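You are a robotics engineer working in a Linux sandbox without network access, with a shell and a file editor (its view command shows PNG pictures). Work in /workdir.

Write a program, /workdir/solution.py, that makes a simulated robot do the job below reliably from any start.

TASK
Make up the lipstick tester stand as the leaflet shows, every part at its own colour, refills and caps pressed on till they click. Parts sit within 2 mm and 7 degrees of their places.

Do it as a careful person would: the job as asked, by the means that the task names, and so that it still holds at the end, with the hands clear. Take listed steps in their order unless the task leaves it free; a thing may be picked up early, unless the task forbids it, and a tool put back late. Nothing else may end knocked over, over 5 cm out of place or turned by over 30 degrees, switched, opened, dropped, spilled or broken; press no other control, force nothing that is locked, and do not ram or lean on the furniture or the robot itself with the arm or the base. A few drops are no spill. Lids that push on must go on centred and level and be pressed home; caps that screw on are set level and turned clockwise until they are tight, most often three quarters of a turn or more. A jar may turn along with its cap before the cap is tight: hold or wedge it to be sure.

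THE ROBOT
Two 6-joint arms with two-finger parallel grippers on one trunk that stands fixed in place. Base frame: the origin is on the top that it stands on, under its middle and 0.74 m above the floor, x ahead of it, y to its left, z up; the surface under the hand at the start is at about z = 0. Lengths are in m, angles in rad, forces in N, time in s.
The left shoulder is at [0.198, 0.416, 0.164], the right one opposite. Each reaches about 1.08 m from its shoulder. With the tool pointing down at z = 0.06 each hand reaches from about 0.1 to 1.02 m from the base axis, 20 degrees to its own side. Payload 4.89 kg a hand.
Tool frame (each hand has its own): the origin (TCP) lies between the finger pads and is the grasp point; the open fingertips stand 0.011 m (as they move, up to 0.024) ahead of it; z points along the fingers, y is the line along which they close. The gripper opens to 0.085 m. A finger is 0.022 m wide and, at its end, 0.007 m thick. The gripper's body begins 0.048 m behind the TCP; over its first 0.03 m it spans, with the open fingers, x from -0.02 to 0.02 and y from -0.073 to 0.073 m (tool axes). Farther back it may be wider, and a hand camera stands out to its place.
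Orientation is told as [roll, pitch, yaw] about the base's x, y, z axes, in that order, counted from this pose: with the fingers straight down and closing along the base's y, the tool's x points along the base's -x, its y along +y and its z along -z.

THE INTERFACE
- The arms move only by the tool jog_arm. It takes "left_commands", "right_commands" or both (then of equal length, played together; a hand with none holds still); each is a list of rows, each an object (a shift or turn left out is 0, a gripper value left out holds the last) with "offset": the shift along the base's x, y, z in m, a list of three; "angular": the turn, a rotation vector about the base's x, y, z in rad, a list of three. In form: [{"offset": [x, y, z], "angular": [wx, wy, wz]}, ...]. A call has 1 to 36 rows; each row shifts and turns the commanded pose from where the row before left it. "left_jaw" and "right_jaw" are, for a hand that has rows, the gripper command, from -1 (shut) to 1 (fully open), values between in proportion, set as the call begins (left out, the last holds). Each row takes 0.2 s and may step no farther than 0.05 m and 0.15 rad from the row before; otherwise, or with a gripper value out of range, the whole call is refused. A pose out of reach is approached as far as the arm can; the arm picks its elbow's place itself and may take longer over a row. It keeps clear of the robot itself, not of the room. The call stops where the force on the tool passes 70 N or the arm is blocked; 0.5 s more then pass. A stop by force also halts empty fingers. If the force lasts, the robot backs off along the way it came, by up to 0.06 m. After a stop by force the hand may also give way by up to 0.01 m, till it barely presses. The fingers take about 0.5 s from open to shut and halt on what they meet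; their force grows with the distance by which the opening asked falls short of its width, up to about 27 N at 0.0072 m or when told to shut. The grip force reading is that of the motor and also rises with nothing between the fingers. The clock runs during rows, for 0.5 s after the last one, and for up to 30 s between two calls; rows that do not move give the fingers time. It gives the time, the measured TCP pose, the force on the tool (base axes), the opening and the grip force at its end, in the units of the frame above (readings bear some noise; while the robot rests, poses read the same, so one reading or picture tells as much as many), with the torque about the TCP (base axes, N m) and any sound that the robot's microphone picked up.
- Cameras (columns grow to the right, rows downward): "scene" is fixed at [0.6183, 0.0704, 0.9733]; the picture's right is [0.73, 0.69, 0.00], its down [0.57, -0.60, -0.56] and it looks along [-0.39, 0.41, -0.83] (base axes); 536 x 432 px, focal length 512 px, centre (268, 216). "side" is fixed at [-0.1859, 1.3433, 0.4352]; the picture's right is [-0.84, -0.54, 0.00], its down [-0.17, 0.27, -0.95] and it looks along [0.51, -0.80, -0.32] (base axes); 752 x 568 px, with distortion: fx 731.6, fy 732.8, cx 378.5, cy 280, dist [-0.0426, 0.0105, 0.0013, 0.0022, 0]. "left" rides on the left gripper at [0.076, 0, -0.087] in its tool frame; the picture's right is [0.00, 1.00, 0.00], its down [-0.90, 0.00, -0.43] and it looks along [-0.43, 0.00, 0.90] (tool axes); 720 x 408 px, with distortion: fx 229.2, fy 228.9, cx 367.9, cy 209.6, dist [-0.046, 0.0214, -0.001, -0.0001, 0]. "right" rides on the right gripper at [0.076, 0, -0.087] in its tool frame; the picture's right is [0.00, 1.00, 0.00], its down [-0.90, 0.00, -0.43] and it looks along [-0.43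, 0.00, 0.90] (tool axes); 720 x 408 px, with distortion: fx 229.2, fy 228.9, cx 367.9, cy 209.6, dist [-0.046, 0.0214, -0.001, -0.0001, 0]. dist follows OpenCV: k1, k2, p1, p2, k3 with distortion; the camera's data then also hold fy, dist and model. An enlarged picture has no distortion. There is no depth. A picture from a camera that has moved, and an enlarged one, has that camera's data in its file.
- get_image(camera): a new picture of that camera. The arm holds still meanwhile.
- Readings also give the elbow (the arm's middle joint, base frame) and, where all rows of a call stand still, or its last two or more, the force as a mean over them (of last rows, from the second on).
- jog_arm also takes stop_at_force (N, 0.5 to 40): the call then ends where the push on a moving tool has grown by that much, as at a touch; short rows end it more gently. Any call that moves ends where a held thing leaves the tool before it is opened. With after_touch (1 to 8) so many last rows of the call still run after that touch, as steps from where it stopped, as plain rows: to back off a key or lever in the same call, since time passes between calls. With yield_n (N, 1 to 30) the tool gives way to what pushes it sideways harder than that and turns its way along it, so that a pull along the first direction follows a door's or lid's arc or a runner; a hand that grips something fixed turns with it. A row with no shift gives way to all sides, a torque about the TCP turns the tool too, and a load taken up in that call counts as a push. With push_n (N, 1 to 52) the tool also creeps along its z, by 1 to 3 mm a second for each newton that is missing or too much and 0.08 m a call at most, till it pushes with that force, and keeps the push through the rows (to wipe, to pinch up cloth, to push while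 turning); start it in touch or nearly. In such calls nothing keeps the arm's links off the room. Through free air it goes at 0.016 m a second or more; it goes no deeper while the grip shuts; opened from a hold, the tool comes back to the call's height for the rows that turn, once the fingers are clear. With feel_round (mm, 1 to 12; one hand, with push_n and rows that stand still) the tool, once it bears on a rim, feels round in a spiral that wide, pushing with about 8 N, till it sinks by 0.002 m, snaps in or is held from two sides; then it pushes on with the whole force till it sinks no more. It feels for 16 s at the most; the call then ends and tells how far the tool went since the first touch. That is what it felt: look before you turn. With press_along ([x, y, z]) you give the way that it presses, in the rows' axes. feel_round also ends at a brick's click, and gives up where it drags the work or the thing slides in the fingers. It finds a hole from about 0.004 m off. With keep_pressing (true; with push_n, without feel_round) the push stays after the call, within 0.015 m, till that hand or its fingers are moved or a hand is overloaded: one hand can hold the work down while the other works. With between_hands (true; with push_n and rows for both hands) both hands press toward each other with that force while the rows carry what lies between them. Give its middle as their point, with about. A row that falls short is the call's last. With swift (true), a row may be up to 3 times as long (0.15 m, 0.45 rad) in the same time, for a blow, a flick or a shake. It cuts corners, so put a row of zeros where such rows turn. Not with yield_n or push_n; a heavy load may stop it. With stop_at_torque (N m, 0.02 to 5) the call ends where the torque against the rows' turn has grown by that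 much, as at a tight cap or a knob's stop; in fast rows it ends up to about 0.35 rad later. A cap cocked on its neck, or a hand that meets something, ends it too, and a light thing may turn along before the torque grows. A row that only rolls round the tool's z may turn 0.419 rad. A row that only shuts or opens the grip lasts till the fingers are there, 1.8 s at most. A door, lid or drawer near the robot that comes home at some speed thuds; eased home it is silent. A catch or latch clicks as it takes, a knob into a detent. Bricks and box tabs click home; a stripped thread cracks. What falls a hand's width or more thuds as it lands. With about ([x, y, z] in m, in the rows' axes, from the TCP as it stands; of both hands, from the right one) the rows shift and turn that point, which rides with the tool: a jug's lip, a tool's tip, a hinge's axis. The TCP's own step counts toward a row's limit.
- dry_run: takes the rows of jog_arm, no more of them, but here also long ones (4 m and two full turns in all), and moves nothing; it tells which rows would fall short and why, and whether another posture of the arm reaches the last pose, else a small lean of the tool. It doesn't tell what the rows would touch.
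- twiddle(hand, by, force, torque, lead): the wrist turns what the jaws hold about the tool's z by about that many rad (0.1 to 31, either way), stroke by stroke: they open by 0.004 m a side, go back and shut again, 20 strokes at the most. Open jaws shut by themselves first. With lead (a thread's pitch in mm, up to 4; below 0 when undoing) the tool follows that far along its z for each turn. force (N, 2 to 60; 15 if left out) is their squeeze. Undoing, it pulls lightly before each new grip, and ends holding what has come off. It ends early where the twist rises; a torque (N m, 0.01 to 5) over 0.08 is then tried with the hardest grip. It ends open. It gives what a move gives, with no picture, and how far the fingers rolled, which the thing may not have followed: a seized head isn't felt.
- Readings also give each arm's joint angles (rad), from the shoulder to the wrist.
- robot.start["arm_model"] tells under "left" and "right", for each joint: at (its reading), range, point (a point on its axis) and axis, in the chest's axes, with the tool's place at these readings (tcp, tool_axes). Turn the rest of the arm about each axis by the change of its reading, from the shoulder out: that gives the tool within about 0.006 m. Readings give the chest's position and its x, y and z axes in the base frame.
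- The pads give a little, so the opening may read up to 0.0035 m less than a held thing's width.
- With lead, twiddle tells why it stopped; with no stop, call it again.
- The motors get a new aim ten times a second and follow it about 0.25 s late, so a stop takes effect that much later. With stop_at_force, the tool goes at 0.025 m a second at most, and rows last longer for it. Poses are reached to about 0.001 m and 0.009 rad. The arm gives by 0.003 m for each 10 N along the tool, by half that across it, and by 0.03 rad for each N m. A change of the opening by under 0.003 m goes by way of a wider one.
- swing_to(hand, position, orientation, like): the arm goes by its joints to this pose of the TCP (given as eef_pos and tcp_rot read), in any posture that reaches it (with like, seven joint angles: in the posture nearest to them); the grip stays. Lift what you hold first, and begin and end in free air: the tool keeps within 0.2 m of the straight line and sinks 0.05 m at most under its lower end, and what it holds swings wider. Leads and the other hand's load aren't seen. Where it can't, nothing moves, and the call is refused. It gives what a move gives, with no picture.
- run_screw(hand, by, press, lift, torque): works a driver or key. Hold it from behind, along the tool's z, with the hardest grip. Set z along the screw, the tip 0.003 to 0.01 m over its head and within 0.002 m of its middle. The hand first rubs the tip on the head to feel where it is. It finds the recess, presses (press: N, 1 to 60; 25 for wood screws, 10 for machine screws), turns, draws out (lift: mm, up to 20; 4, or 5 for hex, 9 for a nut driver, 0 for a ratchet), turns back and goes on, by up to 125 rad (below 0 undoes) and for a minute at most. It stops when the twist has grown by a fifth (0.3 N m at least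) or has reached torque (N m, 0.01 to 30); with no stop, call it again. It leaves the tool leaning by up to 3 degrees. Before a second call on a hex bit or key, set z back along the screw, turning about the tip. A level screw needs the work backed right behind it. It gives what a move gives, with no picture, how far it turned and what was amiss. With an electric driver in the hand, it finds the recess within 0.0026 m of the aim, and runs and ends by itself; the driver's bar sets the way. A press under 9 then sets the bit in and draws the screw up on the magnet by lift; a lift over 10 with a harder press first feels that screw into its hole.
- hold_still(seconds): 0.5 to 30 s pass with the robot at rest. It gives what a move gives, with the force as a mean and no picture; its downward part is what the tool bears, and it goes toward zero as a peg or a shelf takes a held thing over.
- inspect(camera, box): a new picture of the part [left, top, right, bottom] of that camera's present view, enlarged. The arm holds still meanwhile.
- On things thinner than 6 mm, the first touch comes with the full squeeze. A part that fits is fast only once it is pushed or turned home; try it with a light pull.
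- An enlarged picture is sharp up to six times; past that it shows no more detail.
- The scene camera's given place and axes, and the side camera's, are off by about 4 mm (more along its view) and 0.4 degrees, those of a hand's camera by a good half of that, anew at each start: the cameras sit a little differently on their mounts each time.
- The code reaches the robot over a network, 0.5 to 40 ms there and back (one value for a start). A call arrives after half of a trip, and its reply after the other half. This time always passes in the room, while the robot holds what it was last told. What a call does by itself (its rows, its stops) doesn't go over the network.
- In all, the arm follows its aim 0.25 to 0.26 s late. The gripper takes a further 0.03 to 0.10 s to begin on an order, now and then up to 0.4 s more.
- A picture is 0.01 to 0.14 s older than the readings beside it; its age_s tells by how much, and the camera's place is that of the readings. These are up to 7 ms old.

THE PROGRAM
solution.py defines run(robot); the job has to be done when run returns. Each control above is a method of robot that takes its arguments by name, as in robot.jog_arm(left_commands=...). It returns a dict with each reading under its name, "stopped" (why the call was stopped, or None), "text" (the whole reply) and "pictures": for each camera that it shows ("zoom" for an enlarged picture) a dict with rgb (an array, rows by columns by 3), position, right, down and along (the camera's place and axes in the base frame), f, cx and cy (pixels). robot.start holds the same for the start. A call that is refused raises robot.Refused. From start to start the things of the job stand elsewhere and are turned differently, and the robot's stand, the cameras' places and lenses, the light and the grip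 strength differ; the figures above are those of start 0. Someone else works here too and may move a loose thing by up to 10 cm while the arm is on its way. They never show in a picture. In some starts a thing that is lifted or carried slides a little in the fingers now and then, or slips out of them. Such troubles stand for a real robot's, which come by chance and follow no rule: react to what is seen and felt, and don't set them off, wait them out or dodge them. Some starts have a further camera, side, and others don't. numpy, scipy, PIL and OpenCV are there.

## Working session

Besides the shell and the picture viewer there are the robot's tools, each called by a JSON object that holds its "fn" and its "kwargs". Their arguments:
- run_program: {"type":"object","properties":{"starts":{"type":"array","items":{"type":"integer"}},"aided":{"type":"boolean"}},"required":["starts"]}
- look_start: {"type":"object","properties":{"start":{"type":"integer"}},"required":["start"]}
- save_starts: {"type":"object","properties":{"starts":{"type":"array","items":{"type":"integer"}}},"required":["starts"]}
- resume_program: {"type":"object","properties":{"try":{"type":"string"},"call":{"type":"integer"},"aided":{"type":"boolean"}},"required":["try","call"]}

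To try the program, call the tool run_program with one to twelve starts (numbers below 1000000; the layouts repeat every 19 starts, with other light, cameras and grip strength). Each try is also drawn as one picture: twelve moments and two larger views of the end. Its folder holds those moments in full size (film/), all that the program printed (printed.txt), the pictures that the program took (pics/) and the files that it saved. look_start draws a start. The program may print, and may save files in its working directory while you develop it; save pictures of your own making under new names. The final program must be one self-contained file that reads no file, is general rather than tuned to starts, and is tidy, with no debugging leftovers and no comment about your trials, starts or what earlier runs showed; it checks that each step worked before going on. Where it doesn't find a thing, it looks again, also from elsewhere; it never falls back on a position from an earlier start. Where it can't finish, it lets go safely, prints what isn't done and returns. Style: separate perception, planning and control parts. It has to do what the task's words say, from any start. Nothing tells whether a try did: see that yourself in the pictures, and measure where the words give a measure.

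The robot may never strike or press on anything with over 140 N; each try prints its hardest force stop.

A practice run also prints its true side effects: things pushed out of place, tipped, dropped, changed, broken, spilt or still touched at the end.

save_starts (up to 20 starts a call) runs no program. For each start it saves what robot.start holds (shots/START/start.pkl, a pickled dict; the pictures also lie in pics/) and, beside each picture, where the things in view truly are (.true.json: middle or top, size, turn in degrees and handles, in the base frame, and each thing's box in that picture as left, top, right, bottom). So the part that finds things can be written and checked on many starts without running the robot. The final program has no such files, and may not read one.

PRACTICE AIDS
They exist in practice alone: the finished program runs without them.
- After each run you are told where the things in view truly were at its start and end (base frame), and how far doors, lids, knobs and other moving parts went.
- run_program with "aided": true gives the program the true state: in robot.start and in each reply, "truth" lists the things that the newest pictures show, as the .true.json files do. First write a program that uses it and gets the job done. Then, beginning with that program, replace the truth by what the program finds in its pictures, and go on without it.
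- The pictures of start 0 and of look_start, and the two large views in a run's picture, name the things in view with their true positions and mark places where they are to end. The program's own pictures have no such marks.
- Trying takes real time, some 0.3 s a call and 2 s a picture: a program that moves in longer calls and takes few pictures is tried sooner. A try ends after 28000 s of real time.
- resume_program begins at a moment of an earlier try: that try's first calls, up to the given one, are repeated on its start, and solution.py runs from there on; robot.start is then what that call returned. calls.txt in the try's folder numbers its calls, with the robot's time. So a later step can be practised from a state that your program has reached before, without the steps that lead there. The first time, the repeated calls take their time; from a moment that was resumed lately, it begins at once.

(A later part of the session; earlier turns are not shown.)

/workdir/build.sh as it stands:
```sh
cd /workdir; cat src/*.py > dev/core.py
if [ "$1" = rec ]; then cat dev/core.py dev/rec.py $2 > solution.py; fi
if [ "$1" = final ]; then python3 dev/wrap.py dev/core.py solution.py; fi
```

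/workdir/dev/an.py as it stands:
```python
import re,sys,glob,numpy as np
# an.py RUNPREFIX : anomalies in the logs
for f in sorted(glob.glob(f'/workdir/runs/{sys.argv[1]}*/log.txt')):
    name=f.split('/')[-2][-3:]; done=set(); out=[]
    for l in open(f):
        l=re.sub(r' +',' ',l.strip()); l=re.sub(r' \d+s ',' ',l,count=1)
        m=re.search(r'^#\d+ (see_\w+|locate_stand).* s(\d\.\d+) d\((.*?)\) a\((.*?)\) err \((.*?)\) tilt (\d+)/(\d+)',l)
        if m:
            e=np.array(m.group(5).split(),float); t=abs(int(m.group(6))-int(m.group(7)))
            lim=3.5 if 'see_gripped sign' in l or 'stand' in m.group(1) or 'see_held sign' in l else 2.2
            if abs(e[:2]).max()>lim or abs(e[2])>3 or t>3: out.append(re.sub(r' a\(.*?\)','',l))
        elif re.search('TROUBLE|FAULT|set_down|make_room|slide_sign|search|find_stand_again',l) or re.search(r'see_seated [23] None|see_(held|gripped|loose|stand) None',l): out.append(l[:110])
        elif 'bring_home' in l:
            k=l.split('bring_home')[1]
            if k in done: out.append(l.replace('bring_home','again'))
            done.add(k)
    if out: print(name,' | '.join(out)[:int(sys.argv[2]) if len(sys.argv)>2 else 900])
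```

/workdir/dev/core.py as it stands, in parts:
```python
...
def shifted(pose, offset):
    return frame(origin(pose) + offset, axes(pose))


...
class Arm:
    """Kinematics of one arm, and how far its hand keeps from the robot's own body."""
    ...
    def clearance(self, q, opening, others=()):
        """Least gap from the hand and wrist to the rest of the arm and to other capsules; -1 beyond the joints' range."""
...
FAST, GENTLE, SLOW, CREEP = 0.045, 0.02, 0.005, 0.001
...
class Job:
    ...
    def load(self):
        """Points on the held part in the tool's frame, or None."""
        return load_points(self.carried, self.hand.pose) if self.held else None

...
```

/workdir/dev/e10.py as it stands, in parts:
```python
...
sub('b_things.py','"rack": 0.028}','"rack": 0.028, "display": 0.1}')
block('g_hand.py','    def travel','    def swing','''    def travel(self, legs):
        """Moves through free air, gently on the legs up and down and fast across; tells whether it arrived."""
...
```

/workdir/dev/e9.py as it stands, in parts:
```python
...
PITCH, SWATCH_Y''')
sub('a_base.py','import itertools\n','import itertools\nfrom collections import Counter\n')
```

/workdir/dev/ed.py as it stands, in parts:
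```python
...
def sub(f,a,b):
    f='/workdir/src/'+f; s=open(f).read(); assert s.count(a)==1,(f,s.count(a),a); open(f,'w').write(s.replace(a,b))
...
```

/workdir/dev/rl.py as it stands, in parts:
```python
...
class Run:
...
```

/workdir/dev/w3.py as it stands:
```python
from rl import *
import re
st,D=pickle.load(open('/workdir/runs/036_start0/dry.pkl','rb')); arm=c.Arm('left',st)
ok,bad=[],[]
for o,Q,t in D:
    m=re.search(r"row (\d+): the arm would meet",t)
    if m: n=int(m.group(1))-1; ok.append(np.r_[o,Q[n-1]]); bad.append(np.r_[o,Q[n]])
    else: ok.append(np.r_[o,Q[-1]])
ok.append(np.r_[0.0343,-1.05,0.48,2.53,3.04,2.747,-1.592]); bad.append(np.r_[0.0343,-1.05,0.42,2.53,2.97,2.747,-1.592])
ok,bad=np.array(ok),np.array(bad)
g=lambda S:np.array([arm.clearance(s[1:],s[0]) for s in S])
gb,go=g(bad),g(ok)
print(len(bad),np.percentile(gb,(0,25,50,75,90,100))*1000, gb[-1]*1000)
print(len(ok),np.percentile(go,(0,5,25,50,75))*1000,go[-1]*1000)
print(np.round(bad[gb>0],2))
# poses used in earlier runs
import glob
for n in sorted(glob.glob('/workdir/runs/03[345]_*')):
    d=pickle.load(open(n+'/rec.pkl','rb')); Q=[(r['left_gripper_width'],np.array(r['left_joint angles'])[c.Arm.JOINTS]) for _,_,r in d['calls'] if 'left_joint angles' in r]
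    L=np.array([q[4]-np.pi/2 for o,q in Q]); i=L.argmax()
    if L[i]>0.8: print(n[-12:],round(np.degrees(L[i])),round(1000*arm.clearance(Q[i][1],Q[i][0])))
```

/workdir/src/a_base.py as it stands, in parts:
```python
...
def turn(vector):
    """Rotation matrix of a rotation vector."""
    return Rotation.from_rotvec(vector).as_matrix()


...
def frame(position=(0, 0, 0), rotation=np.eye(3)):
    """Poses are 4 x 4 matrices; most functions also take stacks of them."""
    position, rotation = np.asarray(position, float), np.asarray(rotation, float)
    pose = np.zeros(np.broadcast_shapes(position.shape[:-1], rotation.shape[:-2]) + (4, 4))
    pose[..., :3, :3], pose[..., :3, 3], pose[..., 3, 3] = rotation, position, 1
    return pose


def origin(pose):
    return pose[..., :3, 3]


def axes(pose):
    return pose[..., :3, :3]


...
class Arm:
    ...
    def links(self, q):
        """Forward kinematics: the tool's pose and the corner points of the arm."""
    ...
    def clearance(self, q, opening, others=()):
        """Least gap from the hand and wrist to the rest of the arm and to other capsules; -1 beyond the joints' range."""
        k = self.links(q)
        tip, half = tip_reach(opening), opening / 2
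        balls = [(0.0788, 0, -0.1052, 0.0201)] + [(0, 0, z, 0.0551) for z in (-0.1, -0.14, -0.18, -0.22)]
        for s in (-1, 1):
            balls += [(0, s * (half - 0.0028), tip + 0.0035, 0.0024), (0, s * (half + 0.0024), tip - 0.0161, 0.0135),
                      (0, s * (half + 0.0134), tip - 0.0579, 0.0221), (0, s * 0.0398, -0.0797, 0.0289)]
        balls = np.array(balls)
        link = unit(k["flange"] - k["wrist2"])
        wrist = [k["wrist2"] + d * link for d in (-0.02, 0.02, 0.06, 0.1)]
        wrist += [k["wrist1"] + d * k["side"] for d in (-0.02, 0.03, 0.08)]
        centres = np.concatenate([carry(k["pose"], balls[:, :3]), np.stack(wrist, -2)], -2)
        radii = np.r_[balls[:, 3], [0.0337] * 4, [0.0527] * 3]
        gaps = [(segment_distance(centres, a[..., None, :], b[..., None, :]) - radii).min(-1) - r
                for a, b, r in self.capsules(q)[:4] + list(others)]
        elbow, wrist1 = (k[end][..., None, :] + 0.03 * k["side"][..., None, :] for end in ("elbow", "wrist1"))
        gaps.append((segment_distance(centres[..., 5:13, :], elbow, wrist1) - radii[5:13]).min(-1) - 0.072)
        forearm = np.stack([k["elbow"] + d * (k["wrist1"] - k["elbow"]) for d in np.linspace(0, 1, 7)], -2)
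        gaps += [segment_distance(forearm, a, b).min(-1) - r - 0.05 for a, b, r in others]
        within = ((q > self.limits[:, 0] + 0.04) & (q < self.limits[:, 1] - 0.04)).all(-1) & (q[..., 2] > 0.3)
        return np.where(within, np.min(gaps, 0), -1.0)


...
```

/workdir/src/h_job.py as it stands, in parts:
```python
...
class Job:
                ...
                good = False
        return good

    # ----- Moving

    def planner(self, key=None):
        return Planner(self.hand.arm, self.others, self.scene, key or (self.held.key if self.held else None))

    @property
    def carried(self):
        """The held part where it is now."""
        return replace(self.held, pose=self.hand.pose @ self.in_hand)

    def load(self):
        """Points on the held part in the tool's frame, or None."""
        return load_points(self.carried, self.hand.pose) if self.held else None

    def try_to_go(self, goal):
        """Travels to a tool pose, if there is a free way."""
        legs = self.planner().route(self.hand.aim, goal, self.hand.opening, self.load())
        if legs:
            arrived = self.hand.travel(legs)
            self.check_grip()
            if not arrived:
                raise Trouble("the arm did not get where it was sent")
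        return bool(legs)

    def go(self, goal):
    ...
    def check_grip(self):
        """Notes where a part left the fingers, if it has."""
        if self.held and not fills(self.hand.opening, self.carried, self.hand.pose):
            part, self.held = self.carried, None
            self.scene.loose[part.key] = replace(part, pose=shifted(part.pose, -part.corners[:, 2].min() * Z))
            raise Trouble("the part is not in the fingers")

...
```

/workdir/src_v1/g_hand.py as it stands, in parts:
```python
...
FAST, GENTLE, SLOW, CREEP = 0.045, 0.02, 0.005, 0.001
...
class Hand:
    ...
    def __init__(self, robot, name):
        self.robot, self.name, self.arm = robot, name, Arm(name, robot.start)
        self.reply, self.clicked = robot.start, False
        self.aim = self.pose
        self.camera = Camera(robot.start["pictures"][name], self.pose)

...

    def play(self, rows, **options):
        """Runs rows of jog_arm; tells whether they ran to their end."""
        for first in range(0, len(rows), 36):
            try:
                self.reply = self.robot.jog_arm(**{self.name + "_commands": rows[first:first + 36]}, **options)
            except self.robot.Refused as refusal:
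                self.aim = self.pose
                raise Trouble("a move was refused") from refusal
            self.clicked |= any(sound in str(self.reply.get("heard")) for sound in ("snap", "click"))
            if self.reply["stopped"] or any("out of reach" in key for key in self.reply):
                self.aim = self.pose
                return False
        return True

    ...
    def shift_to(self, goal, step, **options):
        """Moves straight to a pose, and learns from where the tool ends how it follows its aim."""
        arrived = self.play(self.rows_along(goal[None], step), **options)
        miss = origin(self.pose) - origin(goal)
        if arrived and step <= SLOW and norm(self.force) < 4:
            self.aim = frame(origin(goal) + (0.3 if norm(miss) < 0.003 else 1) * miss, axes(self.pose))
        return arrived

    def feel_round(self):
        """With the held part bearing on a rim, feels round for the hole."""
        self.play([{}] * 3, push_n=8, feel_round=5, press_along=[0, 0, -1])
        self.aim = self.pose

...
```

```bash
cd /workdir/dev && cat > p1.py <<'EOF'
from ed import *
sub('a_base.py','''radii[5:13]).min(-1) - 0.072)''','''radii[5:13]).min(-1) - 0.084)''')
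sub('g_hand.py','''        self.reply, self.clicked = robot.start, False
''','''        self.reply, self.clicked = robot.start, False
''')
sub('g_hand.py','''    def play(self, rows, **options):''','''    @property
    def balked(self):
        """Whether the robot would not go on with the last move."""
        return any("out of reach" in key for key in self.reply)

    def play(self, rows, **options):''')
sub('g_hand.py','''            if self.reply["stopped"] or any("out of reach" in key for key in self.reply):''','''            if self.reply["stopped"] or self.balked:''')
sub('g_hand.py','''    def feel_round(self):''','''    def straighten(self):
        """Turns the tool a little toward upright, which takes the hand away from the arm's own links."""
        spin = 0.25 * np.cross(self.aim[:3, 2], -Z)
        self.shift_to(frame(origin(self.aim) + 0.01 * Z, turn(spin) @ axes(self.aim)), SLOW, stop_at_force=4)

    def feel_round(self):''')
sub('h_job.py','''            self.check_grip()
            if not arrived:
                raise''','''            self.check_grip()
            if not arrived:
                if self.hand.balked:
                    self.hand.straighten()
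                raise''')
EOF
python3 p1.py && cd .. && sh build.sh && cd dev && sed -i 's/^print(np.round(bad.*//' w3.py && OMP_NUM_THREADS=1 python3 w3.py; grep -n "" /workdir/runs/035_start202/calls.txt | sed -n 255,263p | cut -c1-200; python3 - <<'EOF'
from rl import *
R=Run('035_start202')
for n in (258,259,260):
    print(n,R.calls[n-1][0],R.calls[n-1][2]['text'][:700].replace('\n',' | '))
EOF
```

```text
104 [-25.6072 -16.1448 -13.9874 -10.3979  -5.7531  -2.8467] -11.655776696401693
409 [-20.5868 -14.0935  -3.1329  14.3176 153.2132] -11.655776696401748
034_start183 60 19
035_start198 65 2
035_start202 68 -12
255:255 475.4 s jog_arm
256:256 476.7 s jog_arm
257:257 477.6 s jog_arm
258:258 479.2 s jog_arm
259:259 480.0 s jog_arm
260:260 481.1 s jog_arm
261:261 481.9 s jog_arm
262:262 482.7 s jog_arm
263:263 483.5 s jog_arm
258 jog_arm time: 479.2 | left_eef_pos: [0.1554, 0.768, 0.0634] | left_tcp_rot: [0.016, 1.176, -0.511] | left_force: [0.3, 1.2, -0.2] | left_mean force: [0.11, -0.17, -0.16] | left_torque: [0.01, -0.01, -0.02] | left_gripper_width: 0.0343 | left_gripper_force: 0.1 | left_joint angles: [-1.052, 0.473, 0.0, 2.531, 3.032, 2.747, -1.593] | left_elbow: [0.162, 0.5846, 0.5418] | right_eef_pos: [0.506, -0.0237, 0.8825] | right_tcp_rot: [1.571, -0.883, -1.073] | right_force: [0.4, 0.2, 0.2] | right_mean force: [-0.17, 0.03, 0.19] | right_torque: [-0.01, -0.02, -0.02] | right_gripper_width: 0.0849 | right_gripper_force: 0.1 | right_joint angles: [0.503, -0.003, 0.0, 1.058, 2.625, 1.576, 0.688] | right_elbow: [0.0589, -0.4129, 0.5895] | left joints a
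259 jog_arm time: 480.0 | left_eef_pos: [0.1561, 0.7686, 0.0713] | left_tcp_rot: [0.016, 1.176, -0.513] | left_force: [0.0, 0.7, -0.2] | left_torque: [-0.02, -0.04, 0.02] | left_gripper_width: 0.0343 | left_gripper_force: 0.1 | left_joint angles: [-1.052, 0.442, 0.0, 2.531, 2.998, 2.747, -1.592] | left_elbow: [0.1588, 0.5737, 0.5473] | left hand out of reach, approached as far as the arm can: row 1 (row 1: the arm would meet the robot's body; short by 0.01 m and 0.0 rad) | right_eef_pos: [0.506, -0.0237, 0.8825] | right_tcp_rot: [1.571, -0.883, -1.073] | right_force: [-0.2, 0.7, -0.3] | right_torque: [0.02, 0.01, 0.01] | right_gripper_width: 0.0849 | right_gripper_force: 0.1 | right_joint angles: [0.503, -0.003, 0.0, 1.058, 2.625, 1.5
260 jog_arm time: 481.1 | left_eef_pos: [0.1561, 0.7686, 0.0714] | left_tcp_rot: [0.016, 1.176, -0.511] | left_force: [-1.1, -0.2, 0.0] | left_torque: [-0.04, 0.0, -0.01] | left_gripper_width: 0.0343 | left_gripper_force: 0.0 | left_joint angles: [-1.052, 0.442, 0.0, 2.529, 2.997, 2.747, -1.592] | left_elbow: [0.1588, 0.5737, 0.5473] | left hand out of reach, approached as far as the arm can: row 1 (row 1: the arm would meet the robot's body; short by 0.02 m and 0.0 rad) | right_eef_pos: [0.506, -0.0238, 0.8825] | right_tcp_rot: [1.571, -0.883, -1.073] | right_force: [0.2, -0.2, -0.7] | right_torque: [-0.02, 0.02, 0.0] | right_gripper_width: 0.0849 | right_gripper_force: 0.1 | right_joint angles: [0.503, -0.003, 0.0, 1.058, 2.625, 1.5
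```

```bash
cd /workdir && cat dev/core.py > solution.py && cat >> solution.py <<'EOF'

def run(robot):
    import pickle
    st = pickle.load(open('/workdir/runs/035_start202/rec.pkl', 'rb'))['start']
    hand = object.__new__(Hand); hand.robot, hand.name, hand.arm, hand.reply, hand.clicked = robot, 'left', Arm('left', st), robot.start, False
    hand.aim = hand.pose
    print(hand.balked, hand.q)
    hand.straighten()
    print(hand.balked, hand.q, origin(hand.pose), hand.arm.clearance(hand.q, hand.opening))
    print(hand.shift_to(shifted(hand.aim, 0.12 * Z), GENTLE), hand.balked, origin(hand.pose))
EOF
```

```text
(no output)
```

{"fn": "resume_program", "kwargs": {"try": "035_start202", "call": 260}}

```text
start 202: the program ran to its end; ended at 505 s after 2 calls; force stops 0; side effects: none; picture: runs/037_start202/film.png
truly, at the start (base frame, m): black tester stand middle [0.269, 0.546, 0.013], turned -108.0 degrees; red lipstick case middle [0.171, 0.704, 0.018], turned -12.0 degrees; orange lipstick case middle [0.397, 0.802, 0.018], turned -30.0 degrees; pink lipstick case middle [0.304, 0.871, 0.018], turned -71.0 degrees; purple lipstick case middle [0.106, 0.638, 0.018], turned -9.0 degrees; cream header sign middle [0.383, 0.293, 0.055], turned -80.0 degrees; red lipstick refill middle [0.09, 0.266, 0.031], turned -101.0 degrees; red-topped cap middle [0.417, 0.921, 0.024], turned 105.0 degrees; orange lipstick refill middle [0.134, 0.317, 0.031], turned -135.0 degrees; orange-topped cap middle [0.272, 0.825, 0.024], turned -6.0 degrees; pink lipstick refill middle [0.177, 0.221, 0.031], turned -90.0 degrees; pink-topped cap middle [0.386, 0.855, 0.024], turned -129.0 degrees; purple lipstick refill middle [0.335, 0.345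, 0.018], turned -13.0 degrees; purple-topped cap middle [0.366, 0.722, 0.024], turned -10.0 degrees; spray pump middle [0.355, 0.13, 0.057], turned -90.0 degrees; leaflet middle [0.639, 0.025, 0.133], turned -90.0 degrees
truly, at the end (base frame, m): black tester stand middle [0.269, 0.545, 0.013], turned -108.0 degrees; red lipstick case middle [0.279, 0.615, 0.03], turned -18.0 degrees; orange lipstick case middle [0.265, 0.57, 0.03], turned -18.0 degrees; pink lipstick case middle [0.25, 0.526, 0.03], turned -18.0 degrees; purple lipstick case middle [0.237, 0.483, 0.03], turned -107.0 degrees; cream header sign middle [0.384, 0.293, 0.055], turned -80.0 degrees; red lipstick refill middle [0.09, 0.266, 0.031], turned -101.0 degrees; red-topped cap middle [0.417, 0.921, 0.024], turned 105.0 degrees; orange lipstick refill middle [0.169, 0.668, 0.031], turned -26.0 degrees; orange-topped cap middle [0.272, 0.825, 0.024], turned -6.0 degrees; pink lipstick refill middle [0.251, 0.526, 0.061], turned -4.0 degrees; pink-topped cap middle [0.386, 0.855, 0.024], turned -129.0 degrees; purple lipstick refill middle [0.336, 0.345, 0.018], turned -18.0 degrees; purple-topped cap middle [0.366, 0.722, 0.024], turned -10.0 degrees
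True [-1.047  0.361  2.519  2.862  2.754 -1.562]
False [-1.127  0.168  2.524  2.789  2.512 -1.705] [0.1568 0.7674 0.0985] 0.0027507915695009627
True False [0.155  0.7675 0.2181]
```

```bash
cd /workdir && sh build.sh rec && OMP_NUM_THREADS=1 python3 dev/an.py 035 170 | cut -c1-200 | tail -50
```

```text
193 #339 again [('sign', '')]
194 #68 find_stand_again
195 #312 see_held sign s0.69 d(-0.1 0.1 -0.1) err (0.1 -1.8 5.9) tilt 0/1 | #315 see_held sign s0.85 d(0.0 -0.4 -0.0) err (0.4 -0.1 6.1) tilt 0/1
196 #50 TROUBLE the part is not in the fingers | #50 again [('case', 'purple')] | #50 search [('case', 'purple')] | #51 TROUBLE the arm did not get where it was sent | #51 ag
197 #52 TROUBLE the fingers did not close on the part | #54 again [('case', 'red')] | #54 search [('case', 'red')] | #92 find_stand_again | #181 see_seated 1 red refill s0.89
198 #80 see_loose None | #80 TROUBLE the part is not where it was | #80 again [('case', 'pink')] | #80 search [('case', 'pink')] | #172 set_down | #180 again [('refill', 'ora
200 #181 find_stand_again | #343 again [('sign', '')]
201 #339 see_held sign s0.18 d(0.0 0.1 -0.1) err (-0.7 -1.2 10.9) tilt 0/1 | #342 see_held sign s0.54 d(0.4 -0.0 -0.0) err (-0.5 0.3 11.6) tilt 0/1 | #347 see_held sign s0.52
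202 #154 find_stand_again | #159 see_held purple refill s0.64 d(-0.3 -0.1 2.3) err (-1.3 -0.8 2.3) tilt 0/4 | #162 see_held purple refill s0.59 d(0.1 0.0 0.0) err (-0.6 -0.7 
203 #62 see_loose None | #62 TROUBLE the part is not where it was | #62 again [('case', 'pink')] | #62 search [('case', 'pink')]
```

{"fn": "run_program", "kwargs": {"starts": [202,204,205,206,207,208,209,210,211,212,213,214], "aided": true}}

```text
start 202: the program ran to its end; ended at 626 s after 367 calls; force stops 0; side effects: none; picture: runs/038_start202/film.png
truly, at the start (base frame, m): black tester stand middle [0.269, 0.546, 0.013], turned -108.0 degrees; red lipstick case middle [0.171, 0.704, 0.018], turned -12.0 degrees; orange lipstick case middle [0.397, 0.802, 0.018], turned -30.0 degrees; pink lipstick case middle [0.304, 0.871, 0.018], turned -71.0 degrees; purple lipstick case middle [0.106, 0.638, 0.018], turned -9.0 degrees; cream header sign middle [0.383, 0.293, 0.055], turned -80.0 degrees; red lipstick refill middle [0.09, 0.266, 0.031], turned -101.0 degrees; red-topped cap middle [0.417, 0.921, 0.024], turned 105.0 degrees; orange lipstick refill middle [0.134, 0.317, 0.031], turned -135.0 degrees; orange-topped cap middle [0.272, 0.825, 0.024], turned -6.0 degrees; pink lipstick refill middle [0.177, 0.221, 0.031], turned -90.0 degrees; pink-topped cap middle [0.386, 0.855, 0.024], turned -129.0 degrees; purple lipstick refill middle [0.335, 0.345, 0.018], turned -13.0 degrees; purple-topped cap middle [0.366, 0.722, 0.024], turned -10.0 degrees; spray pump middle [0.355, 0.13, 0.057], turned -90.0 degrees; leaflet middle [0.639, 0.025, 0.133], turned -90.0 degrees
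truly, at the end (base frame, m): black tester stand middle [0.269, 0.546, 0.013], turned -108.0 degrees; red lipstick case middle [0.279, 0.616, 0.03], turned -18.0 degrees; orange lipstick case middle [0.265, 0.572, 0.03], turned -18.0 degrees; pink lipstick case middle [0.25, 0.527, 0.03], turned -18.0 degrees; purple lipstick case middle [0.236, 0.485, 0.03], turned -108.0 degrees; cream header sign middle [0.303, 0.535, 0.062], turned -108.0 degrees; red lipstick refill middle [0.279, 0.616, 0.059], turned 45.0 degrees; red-topped cap middle [0.279, 0.616, 0.074], turned 177.0 degrees; orange lipstick refill middle [0.265, 0.572, 0.059], turned -33.0 degrees; orange-topped cap middle [0.265, 0.572, 0.074], turned 126.0 degrees; pink lipstick refill middle [0.25, 0.527, 0.059], turned 1.0 degrees; pink-topped cap middle [0.25, 0.527, 0.074], turned -132.0 degrees; purple lipstick refill middle [0.236, 0.485, 0.059], turned 180.0 degrees; purple-topped cap middle [0.236, 0.485, 0.074], turned 120.0 degrees; refill holder middle [0.25, 0.322, 0.014], turned -85.0 degrees; leaflet middle [0.597, 0.508, 0.133], turned -90.0 degrees
#289 500s feel_round 
#311 534s feel_round 
The tester stand is made up.
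#367 626s end cpu 42 rss 235

start 204: the program ran to its end; ended at 578 s after 345 calls; force stops 0; side effects: none; picture: runs/038_start204/film.png
truly, at the start (base frame, m): black tester stand middle [0.291, 0.635, 0.013], turned -100.0 degrees; red lipstick case middle [0.506, 0.904, 0.018], turned 122.0 degrees; orange lipstick case middle [0.262, 0.492, 0.018], turned 99.0 degrees; pink lipstick case middle [0.18, 0.627, 0.018], turned -75.0 degrees; purple lipstick case middle [0.392, 0.57, 0.018], turned 47.0 degrees; cream header sign middle [0.375, 0.385, 0.055], turned -103.0 degrees; red lipstick refill middle [0.1, 0.298, 0.031], turned -107.0 degrees; red-topped cap middle [0.356, 0.929, 0.024], turned -132.0 degrees; orange lipstick refill middle [0.177, 0.405, 0.031], turned 82.0 degrees; orange-topped cap middle [0.216, 0.815, 0.024], turned -111.0 degrees; pink lipstick refill middle [0.238, 0.235, 0.031], turned 78.0 degrees; pink-topped cap middle [0.312, 0.813, 0.024], turned -115.0 degrees; purple lipstick refill middle [0.221, 0.441, 0.031], turned -78.0 degrees; purple-topped cap middle [0.401, 0.758, 0.024], turned -2.0 degrees; spray pump middle [0.355, 0.13, 0.057], turned -90.0 degrees; leaflet middle [0.639, 0.025, 0.133], turned -90.0 degrees
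truly, at the end (base frame, m): black tester stand middle [0.292, 0.635, 0.013], turned -100.0 degrees; red lipstick case middle [0.292, 0.705, 0.03], turned 170.0 degrees; orange lipstick case middle [0.284, 0.659, 0.03], turned 170.0 degrees; pink lipstick case middle [0.276, 0.615, 0.03], turned -100.0 degrees; purple lipstick case middle [0.269, 0.569, 0.03], turned -100.0 degrees; cream header sign middle [0.327, 0.628, 0.062], turned -100.0 degrees; red lipstick refill middle [0.292, 0.705, 0.059], turned 48.0 degrees; red-topped cap middle [0.292, 0.705, 0.074], turned -127.0 degrees; orange lipstick refill middle [0.284, 0.659, 0.059], turned 178.0 degrees; orange-topped cap middle [0.284, 0.659, 0.074], turned 134.0 degrees; pink lipstick refill middle [0.276, 0.615, 0.059], turned 53.0 degrees; pink-topped cap middle [0.276, 0.615, 0.074], turned -80.0 degrees; purple lipstick refill middle [0.269, 0.569, 0.059], turned -72.0 degrees; purple-topped cap middle [0.269, 0.569, 0.074], turned 64.0 degrees; leaflet middle [0.586, 0.523, 0.133], turned -74.0 degrees; slotted sign holder middle [0.375, 0.385, 0.009], turned -103.0 degrees
#73 109s feel_round 
The tester stand is made up.
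#345 578s end cpu 37 rss 235

start 205: the program ran to its end; ended at 647 s after 372 calls; force stops 0; side effects: none; picture: runs/038_start205/film.png
truly, at the start (base frame, m): black tester stand middle [0.143, 0.691, 0.013], turned 124.0 degrees; red lipstick case middle [0.308, 0.688, 0.018], turned 147.0 degrees; orange lipstick case middle [0.121, 0.883, 0.018], turned -39.0 degrees; pink lipstick case middle [0.297, 0.884, 0.018], turned 23.0 degrees; purple lipstick case middle [0.481, 0.83, 0.018], turned -31.0 degrees; cream header sign middle [0.406, 0.317, 0.055], turned -91.0 degrees; red-topped cap middle [0.327, 0.784, 0.024], turned 177.0 degrees; orange lipstick refill middle [0.256, 0.42, 0.031], turned -104.0 degrees; orange-topped cap middle [0.219, 0.878, 0.024], turned 46.0 degrees; pink lipstick refill middle [0.265, 0.329, 0.031], turned 0.0 degrees; pink-topped cap middle [0.361, 0.687, 0.024], turned -87.0 degrees; purple lipstick refill middle [0.361, 0.433, 0.031], turned -59.0 degrees; purple-topped cap middle [0.41, 0.777, 0.024], turned 11.0 degrees; supply carton middle [0.655, -0.405, 0.055], turned -96.0 degrees; supply carton middle [0.465, -0.485, 0.045], turned -86.0 degrees; leaflet middle [0.639, 0.025, 0.133], turned -90.0 degrees
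truly, at the end (base frame, m): black tester stand middle [0.144, 0.691, 0.013], turned 124.0 degrees; red lipstick case middle [0.193, 0.64, 0.03], turned -146.0 degrees; orange lipstick case middle [0.167, 0.679, 0.03], turned -146.0 degrees; pink lipstick case middle [0.142, 0.716, 0.03], turned 34.0 degrees; purple lipstick case middle [0.115, 0.755, 0.03], turned 124.0 degrees; cream header sign middle [0.115, 0.67, 0.062], turned -56.0 degrees; red lipstick refill middle [0.193, 0.64, 0.059], turned -42.0 degrees; red-topped cap middle [0.193, 0.64, 0.074], turned 134.0 degrees; orange lipstick refill middle [0.167, 0.679, 0.059], turned -165.0 degrees; orange-topped cap middle [0.167, 0.679, 0.074], turned 95.0 degrees; pink lipstick refill middle [0.142, 0.716, 0.059], turned 108.0 degrees; pink-topped cap middle [0.142, 0.716, 0.074], turned 97.0 degrees; purple lipstick refill middle [0.115, 0.755, 0.059], turned -40.0 degrees; purple-topped cap middle [0.115, 0.755, 0.074], turned 30.0 degrees; refill holder middle [0.173, 0.302, 0.014], turned -76.0 degrees; leaflet middle [0.555, 0.522, 0.133], turned -87.0 degrees
#71 111s feel_round 
#153 255s TROUBLE the part is not in the fingers
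#282 483s feel_round 
The tester stand is made up.
#372 647s end cpu 46 rss 230

start 206: the program ran to its end; ended at 612 s after 363 calls; force stops 0; side effects: none; picture: runs/038_start206/film.png
truly, at the start (base frame, m): black tester stand middle [0.302, 0.65, 0.013], turned -13.0 degrees; red lipstick case middle [0.138, 0.604, 0.018], turned -92.0 degrees; orange lipstick case middle [0.243, 0.806, 0.018], turned -29.0 degrees; pink lipstick case middle [0.043, 0.763, 0.018], turned -166.0 degrees; purple lipstick case middle [0.136, 0.821, 0.018], turned -148.0 degrees; cream header sign middle [0.471, 0.31, 0.055], turned -110.0 degrees; red-topped cap middle [0.343, 0.844, 0.024], turned -104.0 degrees; orange lipstick refill middle [0.173, 0.316, 0.031], turned 26.0 degrees; orange-topped cap middle [0.425, 0.759, 0.024], turned -106.0 degrees; pink lipstick refill middle [0.282, 0.229, 0.031], turned 109.0 degrees; pink-topped cap middle [0.342, 0.757, 0.024], turned 80.0 degrees; purple lipstick refill middle [0.321, 0.362, 0.039], turned -26.0 degrees; purple-topped cap middle [0.448, 0.608, 0.024], turned 20.0 degrees; spray pump middle [0.355, 0.13, 0.057], turned -90.0 degrees; pump holder middle [0.355, 0.13, 0.041], turned -90.0 degrees; neroli flask middle [0.245, 0.175, 0.041], turned -76.0 degrees
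truly, at the end (base frame, m): black tester stand middle [0.303, 0.65, 0.013], turned -13.0 degrees; red lipstick case middle [0.232, 0.654, 0.03], turned -104.0 degrees; orange lipstick case middle [0.277, 0.644, 0.03], turned 77.0 degrees; pink lipstick case middle [0.322, 0.632, 0.03], turned 167.0 degrees; purple lipstick case middle [0.367, 0.622, 0.03], turned 167.0 degrees; cream header sign middle [0.31, 0.685, 0.062], turned -13.0 degrees; red lipstick refill middle [0.232, 0.654, 0.059], turned 105.0 degrees; red-topped cap middle [0.232, 0.654, 0.074], turned -42.0 degrees; orange lipstick refill middle [0.277, 0.644, 0.059], turned 28.0 degrees; orange-topped cap middle [0.277, 0.644, 0.074], turned -59.0 degrees; pink lipstick refill middle [0.322, 0.632, 0.059], turned 81.0 degrees; pink-topped cap middle [0.322, 0.632, 0.074], turned -8.0 degrees; purple lipstick refill middle [0.367, 0.622, 0.059], turned -41.0 degrees; purple-topped cap middle [0.367, 0.622, 0.074], turned 6.0 degrees; leaflet middle [0.633, 0.64, 0.133], turned -89.0 degrees; refill holder middle [0.262, 0.361, 0.014], turned -93.0 degrees
The tester stand is made up.
#363 612s end cpu 43 rss 235

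start 207: the program ran to its end; ended at 613 s after 355 calls; force stops 0; side effects: none; picture: runs/038_start207/film.png
truly, at the start (base frame, m): black tester stand middle [0.249, 0.615, 0.013], turned -86.0 degrees; red lipstick case middle [0.526, 0.851, 0.018], turned 145.0 degrees; orange lipstick case middle [0.438, 0.566, 0.018], turned 111.0 degrees; pink lipstick case middle [0.216, 0.759, 0.018], turned -146.0 degrees; purple lipstick case middle [0.409, 0.731, 0.018], turned 31.0 degrees; cream header sign middle [0.431, 0.219, 0.055], turned -97.0 degrees; red lipstick refill middle [0.161, 0.309, 0.031], turned 71.0 degrees; red-topped cap middle [0.415, 0.792, 0.024], turned -157.0 degrees; orange lipstick refill middle [0.187, 0.409, 0.031], turned -148.0 degrees; orange-topped cap middle [0.319, 0.752, 0.024], turned 89.0 degrees; pink lipstick refill middle [0.294, 0.203, 0.039], turned -83.0 degrees; pink-topped cap middle [0.374, 0.681, 0.024], turned 2.0 degrees; purple lipstick refill middle [0.33, 0.429, 0.031], turned -33.0 degrees; purple-topped cap middle [0.374, 0.635, 0.024], turned 159.0 degrees; spray pump middle [0.355, 0.08, 0.057], turned -90.0 degrees; pump holder middle [0.355, 0.08, 0.041], turned -90.0 degrees
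truly, at the end (base frame, m): black tester stand middle [0.249, 0.615, 0.013], turned -86.0 degrees; red lipstick case middle [0.233, 0.683, 0.03], turned -86.0 degrees; orange lipstick case middle [0.236, 0.637, 0.03], turned -86.0 degrees; pink lipstick case middle [0.239, 0.592, 0.03], turned -176.0 degrees; purple lipstick case middle [0.242, 0.545, 0.03], turned -87.0 degrees; cream header sign middle [0.285, 0.616, 0.062], turned -87.0 degrees; red lipstick refill middle [0.233, 0.683, 0.059], turned -150.0 degrees; red-topped cap middle [0.233, 0.683, 0.074], turned -64.0 degrees; orange lipstick refill middle [0.236, 0.637, 0.059], turned -84.0 degrees; orange-topped cap middle [0.236, 0.637, 0.074], turned -133.0 degrees; pink lipstick refill middle [0.239, 0.592, 0.059], turned -64.0 degrees; pink-topped cap middle [0.239, 0.592, 0.074], turned -10.0 degrees; purple lipstick refill middle [0.242, 0.545, 0.059], turned -31.0 degrees; purple-topped cap middle [0.242, 0.545, 0.074], turned 163.0 degrees; leaflet middle [0.63, 0.572, 0.133], turned -90.0 degrees; refill holder middle [0.268, 0.224, 0.014], turned -82.0 degrees
The tester stand is made up.
#355 613s end cpu 45 rss 235

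start 208: the program ran to its end; ended at 704 s after 399 calls; force stops 0; side effects: none; picture: runs/038_start208/film.png
truly, at the start (base frame, m): black tester stand middle [0.259, 0.584, 0.013], turned 6.0 degrees; red lipstick case middle [0.156, 0.799, 0.018], turned 45.0 degrees; orange lipstick case middle [0.205, 0.693, 0.018], turned -4.0 degrees; pink lipstick case middle [0.325, 0.876, 0.018], turned 86.0 degrees; purple lipstick case middle [0.435, 0.704, 0.018], turned 178.0 degrees; cream header sign middle [0.394, 0.33, 0.055], turned -97.0 degrees; red lipstick refill middle [0.288, 0.242, 0.031], turned 180.0 degrees; red-topped cap middle [0.314, 0.708, 0.024], turned -129.0 degrees; orange lipstick refill middle [0.041, 0.553, 0.009], turned -132.0 degrees; orange-topped cap middle [0.397, 0.864, 0.024], turned -151.0 degrees; pink lipstick refill middle [0.306, 0.361, 0.039], turned -75.0 degrees; pink-topped cap middle [0.261, 0.793, 0.024], turned 4.0 degrees; purple lipstick refill middle [0.293, 0.408, 0.039], turned -75.0 degrees; purple-topped cap middle [0.358, 0.805, 0.024], turned 98.0 degrees; spray pump middle [0.355, 0.13, 0.057], turned -90.0 degrees; leaflet middle [0.639, 0.025, 0.133], turned -90.0 degrees
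truly, at the end (base frame, m): black tester stand middle [0.259, 0.583, 0.013], turned 7.0 degrees; red lipstick case middle [0.192, 0.563, 0.03], turned -173.0 degrees; orange lipstick case middle [0.237, 0.568, 0.03], turned 7.0 degrees; pink lipstick case middle [0.283, 0.573, 0.03], turned 97.0 degrees; purple lipstick case middle [0.328, 0.578, 0.03], turned -173.0 degrees; cream header sign middle [0.255, 0.618, 0.062], turned 7.0 degrees; red lipstick refill middle [0.192, 0.563, 0.059], turned 141.0 degrees; red-topped cap middle [0.192, 0.563, 0.074], turned 40.0 degrees; orange lipstick refill middle [0.237, 0.568, 0.059], turned -146.0 degrees; orange-topped cap middle [0.237, 0.568, 0.074], turned -135.0 degrees; pink lipstick refill middle [0.283, 0.573, 0.059], turned -54.0 degrees; pink-topped cap middle [0.283, 0.573, 0.074], turned 103.0 degrees; purple lipstick refill middle [0.328, 0.578, 0.059], turned -23.0 degrees; purple-topped cap middle [0.328, 0.578, 0.074], turned -34.0 degrees; refill holder middle [0.276, 0.378, 0.014], turned -75.0 degrees; slotted sign holder middle [0.394, 0.33, 0.009], turned -97.0 degrees
#61 109s feel_round 
#266 464s TROUBLE the part is not in the fingers
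#323 568s feel_round 
#345 607s feel_round 
The tester stand is made up.
#399 704s end cpu 50 rss 243

start 209: the program ran to its end; ended at 962 s after 516 calls; force stops 0; side effects: none; picture: runs/038_start209/film.png
truly, at the start (base frame, m): black tester stand middle [0.293, 0.58, 0.013], turned -105.0 degrees; red lipstick case middle [0.135, 0.521, 0.018], turned 45.0 degrees; orange lipstick case middle [0.313, 0.858, 0.018], turned 140.0 degrees; pink lipstick case middle [0.297, 0.797, 0.018], turned -73.0 degrees; purple lipstick case middle [0.44, 0.567, 0.018], turned -23.0 degrees; cream header sign middle [0.434, 0.323, 0.055], turned -88.0 degrees; red lipstick refill middle [0.107, 0.288, 0.031], turned -58.0 degrees; red-topped cap middle [0.427, 0.835, 0.024], turned 105.0 degrees; orange lipstick refill middle [0.051, 0.268, 0.009], turned -17.0 degrees; orange-topped cap middle [0.47, 0.665, 0.024], turned 40.0 degrees; pink lipstick refill middle [0.368, 0.187, 0.031], turned 2.0 degrees; pink-topped cap middle [0.371, 0.779, 0.024], turned 117.0 degrees; purple lipstick refill middle [0.368, 0.258, 0.031], turned -164.0 degrees; purple-topped cap middle [0.306, 0.736, 0.024], turned 80.0 degrees; leaflet middle [0.639, -0.025, 0.133], turned -90.0 degrees; spray pump middle [0.355, 0.08, 0.057], turned -90.0 degrees
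truly, at the end (base frame, m): black tester stand middle [0.292, 0.579, 0.013], turned -105.0 degrees; red lipstick case middle [0.298, 0.649, 0.03], turned 75.0 degrees; orange lipstick case middle [0.287, 0.605, 0.03], turned 166.0 degrees; pink lipstick case middle [0.275, 0.56, 0.03], turned -105.0 degrees; purple lipstick case middle [0.263, 0.516, 0.03], turned -105.0 degrees; cream header sign middle [0.327, 0.571, 0.062], turned -105.0 degrees; red lipstick refill middle [0.298, 0.649, 0.059], turned 91.0 degrees; red-topped cap middle [0.298, 0.649, 0.074], turned -32.0 degrees; orange lipstick refill middle [0.287, 0.605, 0.059], turned -101.0 degrees; orange-topped cap middle [0.287, 0.605, 0.074], turned 86.0 degrees; pink lipstick refill middle [0.275, 0.56, 0.059], turned 29.0 degrees; pink-topped cap middle [0.275, 0.56, 0.074], turned -148.0 degrees; purple lipstick refill middle [0.263, 0.516, 0.059], turned -74.0 degrees; purple-topped cap middle [0.263, 0.516, 0.074], turned 66.0 degrees; leaflet middle [0.62, 0.546, 0.133], turned -93.0 degrees; slotted sign holder middle [0.433, 0.322, 0.009], turned -88.0 degrees
#52 80s TROUBLE the fingers did not close on the part
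#87 165s TROUBLE the part is not in the fingers
#113 218s feel_round 
#316 581s TROUBLE the part is not in the fingers
#378 687s TROUBLE the part is not in the fingers
#403 739s TROUBLE the part is not in the fingers
The tester stand is made up.
#516 962s end cpu 80 rss 252

start 210: the program ran to its end; ended at 705 s after 377 calls; force stops 0; side effects: none; picture: runs/038_start210/film.png
truly, at the start (base frame, m): black tester stand middle [0.169, 0.206, 0.013], turned 155.0 degrees; red lipstick case middle [0.326, 0.302, 0.018], turned 3.0 degrees; orange lipstick case middle [0.158, 0.388, 0.018], turned 45.0 degrees; pink lipstick case middle [0.454, 0.155, 0.018], turned -40.0 degrees; purple lipstick case middle [0.226, 0.005, 0.018], turned 1.0 degrees; cream header sign middle [0.445, -0.237, 0.055], turned -100.0 degrees; red lipstick refill middle [0.062, -0.119, 0.031], turned 87.0 degrees; red-topped cap middle [0.331, 0.441, 0.024], turned 120.0 degrees; orange lipstick refill middle [0.281, 0.002, 0.031], turned 100.0 degrees; orange-topped cap middle [0.319, 0.195, 0.024], turned 169.0 degrees; pink lipstick refill middle [0.248, -0.246, 0.039], turned -86.0 degrees; pink-topped cap middle [0.465, 0.268, 0.024], turned 12.0 degrees; purple lipstick refill middle [0.141, -0.014, 0.031], turned -162.0 degrees; purple-topped cap middle [0.369, 0.188, 0.024], turned -29.0 degrees; leaflet middle [0.639, -0.475, 0.133], turned -90.0 degrees; slotted sign holder middle [0.445, -0.237, 0.009], turned -100.0 degrees
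truly, at the end (base frame, m): black tester stand middle [0.169, 0.206, 0.013], turned 155.0 degrees; red lipstick case middle [0.236, 0.186, 0.03], turned -25.0 degrees; orange lipstick case middle [0.195, 0.207, 0.03], turned 64.0 degrees; pink lipstick case middle [0.153, 0.226, 0.03], turned 64.0 degrees; purple lipstick case middle [0.112, 0.245, 0.03], turned -115.0 degrees; cream header sign middle [0.153, 0.173, 0.062], turned 154.0 degrees; red lipstick refill middle [0.236, 0.186, 0.059], turned 30.0 degrees; red-topped cap middle [0.236, 0.186, 0.074], turned -10.0 degrees; orange lipstick refill middle [0.195, 0.207, 0.059], turned 15.0 degrees; orange-topped cap middle [0.195, 0.207, 0.074], turned 39.0 degrees; pink lipstick refill middle [0.153, 0.226, 0.059], turned 129.0 degrees; pink-topped cap middle [0.153, 0.226, 0.074], turned 91.0 degrees; purple lipstick refill middle [0.112, 0.245, 0.059], turned 157.0 degrees; purple-topped cap middle [0.112, 0.245, 0.074], turned 155.0 degrees
The tester stand is made up.
#377 705s end cpu 56 rss 256

start 211: the program ran to its end; ended at 782 s after 429 calls; force stops 0; side effects: none; picture: runs/038_start211/film.png
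truly, at the start (base frame, m): black tester stand middle [0.2, 0.66, 0.013], turned 49.0 degrees; red lipstick case middle [0.343, 0.789, 0.018], turned -35.0 degrees; orange lipstick case middle [0.336, 0.611, 0.018], turned -157.0 degrees; pink lipstick case middle [0.34, 0.896, 0.018], turned 80.0 degrees; purple lipstick case middle [0.252, 0.799, 0.018], turned -28.0 degrees; cream header sign middle [0.406, 0.318, 0.055], turned -88.0 degrees; red lipstick refill middle [0.159, 0.222, 0.031], turned 78.0 degrees; red-topped cap middle [0.403, 0.76, 0.024], turned 116.0 degrees; orange lipstick refill middle [0.259, 0.352, 0.031], turned 114.0 degrees; orange-topped cap middle [0.367, 0.718, 0.024], turned 100.0 degrees; pink lipstick refill middle [0.262, 0.186, 0.031], turned 94.0 degrees; pink-topped cap middle [0.47, 0.636, 0.024], turned 172.0 degrees; purple lipstick refill middle [0.326, 0.383, 0.031], turned 151.0 degrees; purple-topped cap middle [0.417, 0.685, 0.024], turned 170.0 degrees; spray pump middle [0.355, 0.08, 0.057], turned -90.0 degrees; pump holder middle [0.355, 0.08, 0.041], turned -90.0 degrees
truly, at the end (base frame, m): black tester stand middle [0.2, 0.658, 0.013], turned 49.0 degrees; red lipstick case middle [0.165, 0.598, 0.03], turned -131.0 degrees; orange lipstick case middle [0.195, 0.632, 0.03], turned -131.0 degrees; pink lipstick case middle [0.225, 0.668, 0.03], turned 139.0 degrees; purple lipstick case middle [0.255, 0.703, 0.03], turned 139.0 degrees; cream header sign middle [0.173, 0.681, 0.062], turned 49.0 degrees; red lipstick refill middle [0.165, 0.598, 0.059], turned -173.0 degrees; red-topped cap middle [0.165, 0.598, 0.074], turned -149.0 degrees; orange lipstick refill middle [0.195, 0.632, 0.059],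 turned -152.0 degrees; orange-topped cap middle [0.195, 0.632, 0.074], turned 163.0 degrees; pink lipstick refill middle [0.225, 0.668, 0.059], turned 98.0 degrees; pink-topped cap middle [0.225, 0.668, 0.074], turned -124.0 degrees; purple lipstick refill middle [0.255, 0.703, 0.059], turned -176.0 degrees; purple-topped cap middle [0.255, 0.703, 0.074], turned 169.0 degrees
#74 112s feel_round 
#291 504s feel_round 
#306 535s TROUBLE the part is not in its seat
The tester stand is made up.
#429 782s end cpu 60 rss 235

start 212: the program ran to its end; ended at 690 s after 403 calls; force stops 0; side effects: none; picture: runs/038_start212/film.png
truly, at the start (base frame, m): black tester stand middle [0.197, 0.692, 0.013], turned -77.0 degrees; red lipstick case middle [0.402, 0.529, 0.018], turned -145.0 degrees; orange lipstick case middle [0.464, 0.729, 0.018], turned -101.0 degrees; pink lipstick case middle [0.322, 0.538, 0.018], turned -146.0 degrees; purple lipstick case middle [0.377, 0.636, 0.018], turned -70.0 degrees; cream header sign middle [0.424, 0.254, 0.055], turned -53.0 degrees; red lipstick refill middle [0.18, 0.255, 0.031], turned -63.0 degrees; red-topped cap middle [0.307, 0.867, 0.024], turned -73.0 degrees; orange lipstick refill middle [0.173, 0.467, 0.031], turned -73.0 degrees; orange-topped cap middle [0.454, 0.791, 0.024], turned 106.0 degrees; pink lipstick refill middle [0.28, 0.241, 0.031], turned -112.0 degrees; pink-topped cap middle [0.362, 0.756, 0.024], turned -82.0 degrees; purple lipstick refill middle [0.21, 0.407, 0.031], turned 153.0 degrees; purple-topped cap middle [0.383, 0.798, 0.024], turned -70.0 degrees; spray pump middle [0.355, 0.13, 0.057], turned -90.0 degrees; pump holder middle [0.355, 0.13,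 0.041], turned -90.0 degrees
truly, at the end (base frame, m): black tester stand middle [0.197, 0.692, 0.013], turned -77.0 degrees; red lipstick case middle [0.169, 0.757, 0.03], turned -77.0 degrees; orange lipstick case middle [0.18, 0.712, 0.03], turned 13.0 degrees; pink lipstick case middle [0.19, 0.667, 0.03], turned -167.0 degrees; purple lipstick case middle [0.201, 0.623, 0.03], turned -167.0 degrees; cream header sign middle [0.232, 0.7, 0.062], turned 103.0 degrees; red lipstick refill middle [0.169, 0.757, 0.059], turned 69.0 degrees; red-topped cap middle [0.169, 0.757, 0.074], turned -1.0 degrees; orange lipstick refill middle [0.18, 0.712, 0.059], turned 15.0 degrees; orange-topped cap middle [0.18, 0.712, 0.074], turned -105.0 degrees; pink lipstick refill middle [0.19, 0.667, 0.059], turned -84.0 degrees; pink-topped cap middle [0.19, 0.667, 0.074], turned -55.0 degrees; purple lipstick refill middle [0.201, 0.623, 0.059], turned -166.0 degrees; purple-topped cap middle [0.201, 0.623, 0.074], turned -58.0 degrees; refill holder middle [0.26, 0.32, 0.014], turned -90.0 degrees
#112 175s TROUBLE the fingers did not close on the part
The tester stand is made up.
#403 690s end cpu 47 rss 235

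start 213: the program ran to its end; ended at 602 s after 350 calls; force stops 0; side effects: none; picture: runs/038_start213/film.png
truly, at the start (base frame, m): black tester stand middle [0.265, 0.585, 0.013], turned -153.0 degrees; red lipstick case middle [0.313, 0.736, 0.018], turned 140.0 degrees; orange lipstick case middle [0.235, 0.806, 0.018], turned 153.0 degrees; pink lipstick case middle [0.46, 0.723, 0.018], turned -179.0 degrees; purple lipstick case middle [0.288, 0.8, 0.018], turned 19.0 degrees; cream header sign middle [0.43, 0.289, 0.055], turned -95.0 degrees; red lipstick refill middle [0.256, 0.247, 0.031], turned -122.0 degrees; red-topped cap middle [0.325, 0.931, 0.024], turned -122.0 degrees; orange lipstick refill middle [0.201, 0.435, 0.038], turned -132.0 degrees; orange-topped cap middle [0.266, 0.877, 0.024], turned -68.0 degrees; pink lipstick refill middle [0.332, 0.281, 0.031], turned -78.0 degrees; pink-topped cap middle [0.442, 0.851, 0.024], turned -69.0 degrees; purple lipstick refill middle [0.367, 0.401, 0.031], turned -11.0 degrees; purple-topped cap middle [0.382, 0.72, 0.024], turned -124.0 degrees; leaflet middle [0.639, 0.025, 0.133], turned -90.0 degrees; spray pump middle [0.355, 0.13, 0.057], turned -90.0 degrees
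truly, at the end (base frame, m): black tester stand middle [0.265, 0.585, 0.013], turned -153.0 degrees; red lipstick case middle [0.321, 0.628, 0.03], turned -153.0 degrees; orange lipstick case middle [0.28, 0.606, 0.03], turned 117.0 degrees; pink lipstick case middle [0.239, 0.585, 0.03], turned 27.0 degrees; purple lipstick case middle [0.198, 0.565, 0.03], turned -153.0 degrees; cream header sign middle [0.281, 0.553, 0.062], turned 27.0 degrees; red lipstick refill middle [0.321, 0.628, 0.059], turned -170.0 degrees; red-topped cap middle [0.321, 0.628, 0.074], turned -110.0 degrees; orange lipstick refill middle [0.28, 0.606, 0.059], turned -132.0 degrees; orange-topped cap middle [0.28, 0.606, 0.074], turned -145.0 degrees; pink lipstick refill middle [0.239, 0.585, 0.059], turned 70.0 degrees; pink-topped cap middle [0.239, 0.585, 0.074], turned -12.0 degrees; purple lipstick refill middle [0.198, 0.565, 0.059], turned 31.0 degrees; purple-topped cap middle [0.198, 0.565, 0.074], turned 53.0 degrees; refill holder middle [0.241, 0.376, 0.014], turned -112.0 degrees; leaflet middle [0.61, 0.533, 0.133], turned -85.0 degrees
#53 83s feel_round 
#282 479s feel_round 
#304 520s feel_round 
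The tester stand is made up.
#350 602s end cpu 40 rss 235

start 214: the program ran to its end; ended at 678 s after 379 calls; force stops 0; side effects: none; picture: runs/038_start214/film.png
truly, at the start (base frame, m): black tester stand middle [0.228, 0.116, 0.013], turned -97.0 degrees; red lipstick case middle [0.357, 0.246, 0.018], turned -84.0 degrees; orange lipstick case middle [0.366, 0.172, 0.018], turned -39.0 degrees; pink lipstick case middle [0.306, 0.323, 0.018], turned -92.0 degrees; purple lipstick case middle [0.225, 0.335, 0.018], turned -47.0 degrees; cream header sign middle [0.377, -0.228, 0.055], turned -80.0 degrees; red lipstick refill middle [0.138, -0.117, 0.031], turned -93.0 degrees; red-topped cap middle [0.304, 0.411, 0.024], turned -36.0 degrees; orange lipstick refill middle [0.111, -0.055, 0.031], turned -26.0 degrees; orange-topped cap middle [0.443, 0.367, 0.024], turned 64.0 degrees; pink lipstick refill middle [0.291, -0.252, 0.039], turned -98.0 degrees; pink-topped cap middle [0.385, 0.328, 0.024], turned 15.0 degrees; purple lipstick refill middle [0.195, -0.076, 0.031], turned -14.0 degrees; purple-topped cap middle [0.469, 0.194, 0.024], turned 28.0 degrees; leaflet middle [0.615, 0.133, 0.133], turned -85.0 degrees; slotted sign holder middle [0.377, -0.228, 0.009], turned -80.0 degrees
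truly, at the end (base frame, m): black tester stand middle [0.225, 0.115, 0.013], turned -97.0 degrees; red lipstick case middle [0.222, 0.186, 0.03], turned 173.0 degrees; orange lipstick case middle [0.215, 0.139, 0.03], turned 83.0 degrees; pink lipstick case middle [0.209, 0.093, 0.03], turned 83.0 degrees; purple lipstick case middle [0.204, 0.048, 0.03], turned -97.0 degrees; cream header sign middle [0.261, 0.111, 0.062], turned 83.0 degrees; red lipstick refill middle [0.222, 0.186, 0.059], turned -85.0 degrees; red-topped cap middle [0.222, 0.186, 0.074], turned 16.0 degrees; orange lipstick refill middle [0.215, 0.139, 0.059], turned 57.0 degrees; orange-topped cap middle [0.215, 0.139, 0.074], turned 101.0 degrees; pink lipstick refill middle [0.209, 0.093, 0.059], turned -121.0 degrees; pink-topped cap middle [0.209, 0.093, 0.074], turned -173.0 degrees; purple lipstick refill middle [0.204, 0.048, 0.059], turned 69.0 degrees; purple-topped cap middle [0.204, 0.048, 0.074], turned -53.0 degrees; refill holder middle [0.271, -0.225, 0.014], turned -98.0 degrees; leaflet middle [0.615, 0.133, 0.133], turned -85.0 degrees
truly, parts that move: panel lamp button slides from 0 (shut) to 3 (open) mm: -0 at the start, -0 to -0 on the way, -0 at the end
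#71 116s feel_round 
#93 151s feel_round 
#105 190s TROUBLE the part is not in its seat
#289 514s feel_round 
The tester stand is made up.
#379 678s end cpu 51 rss 256
```

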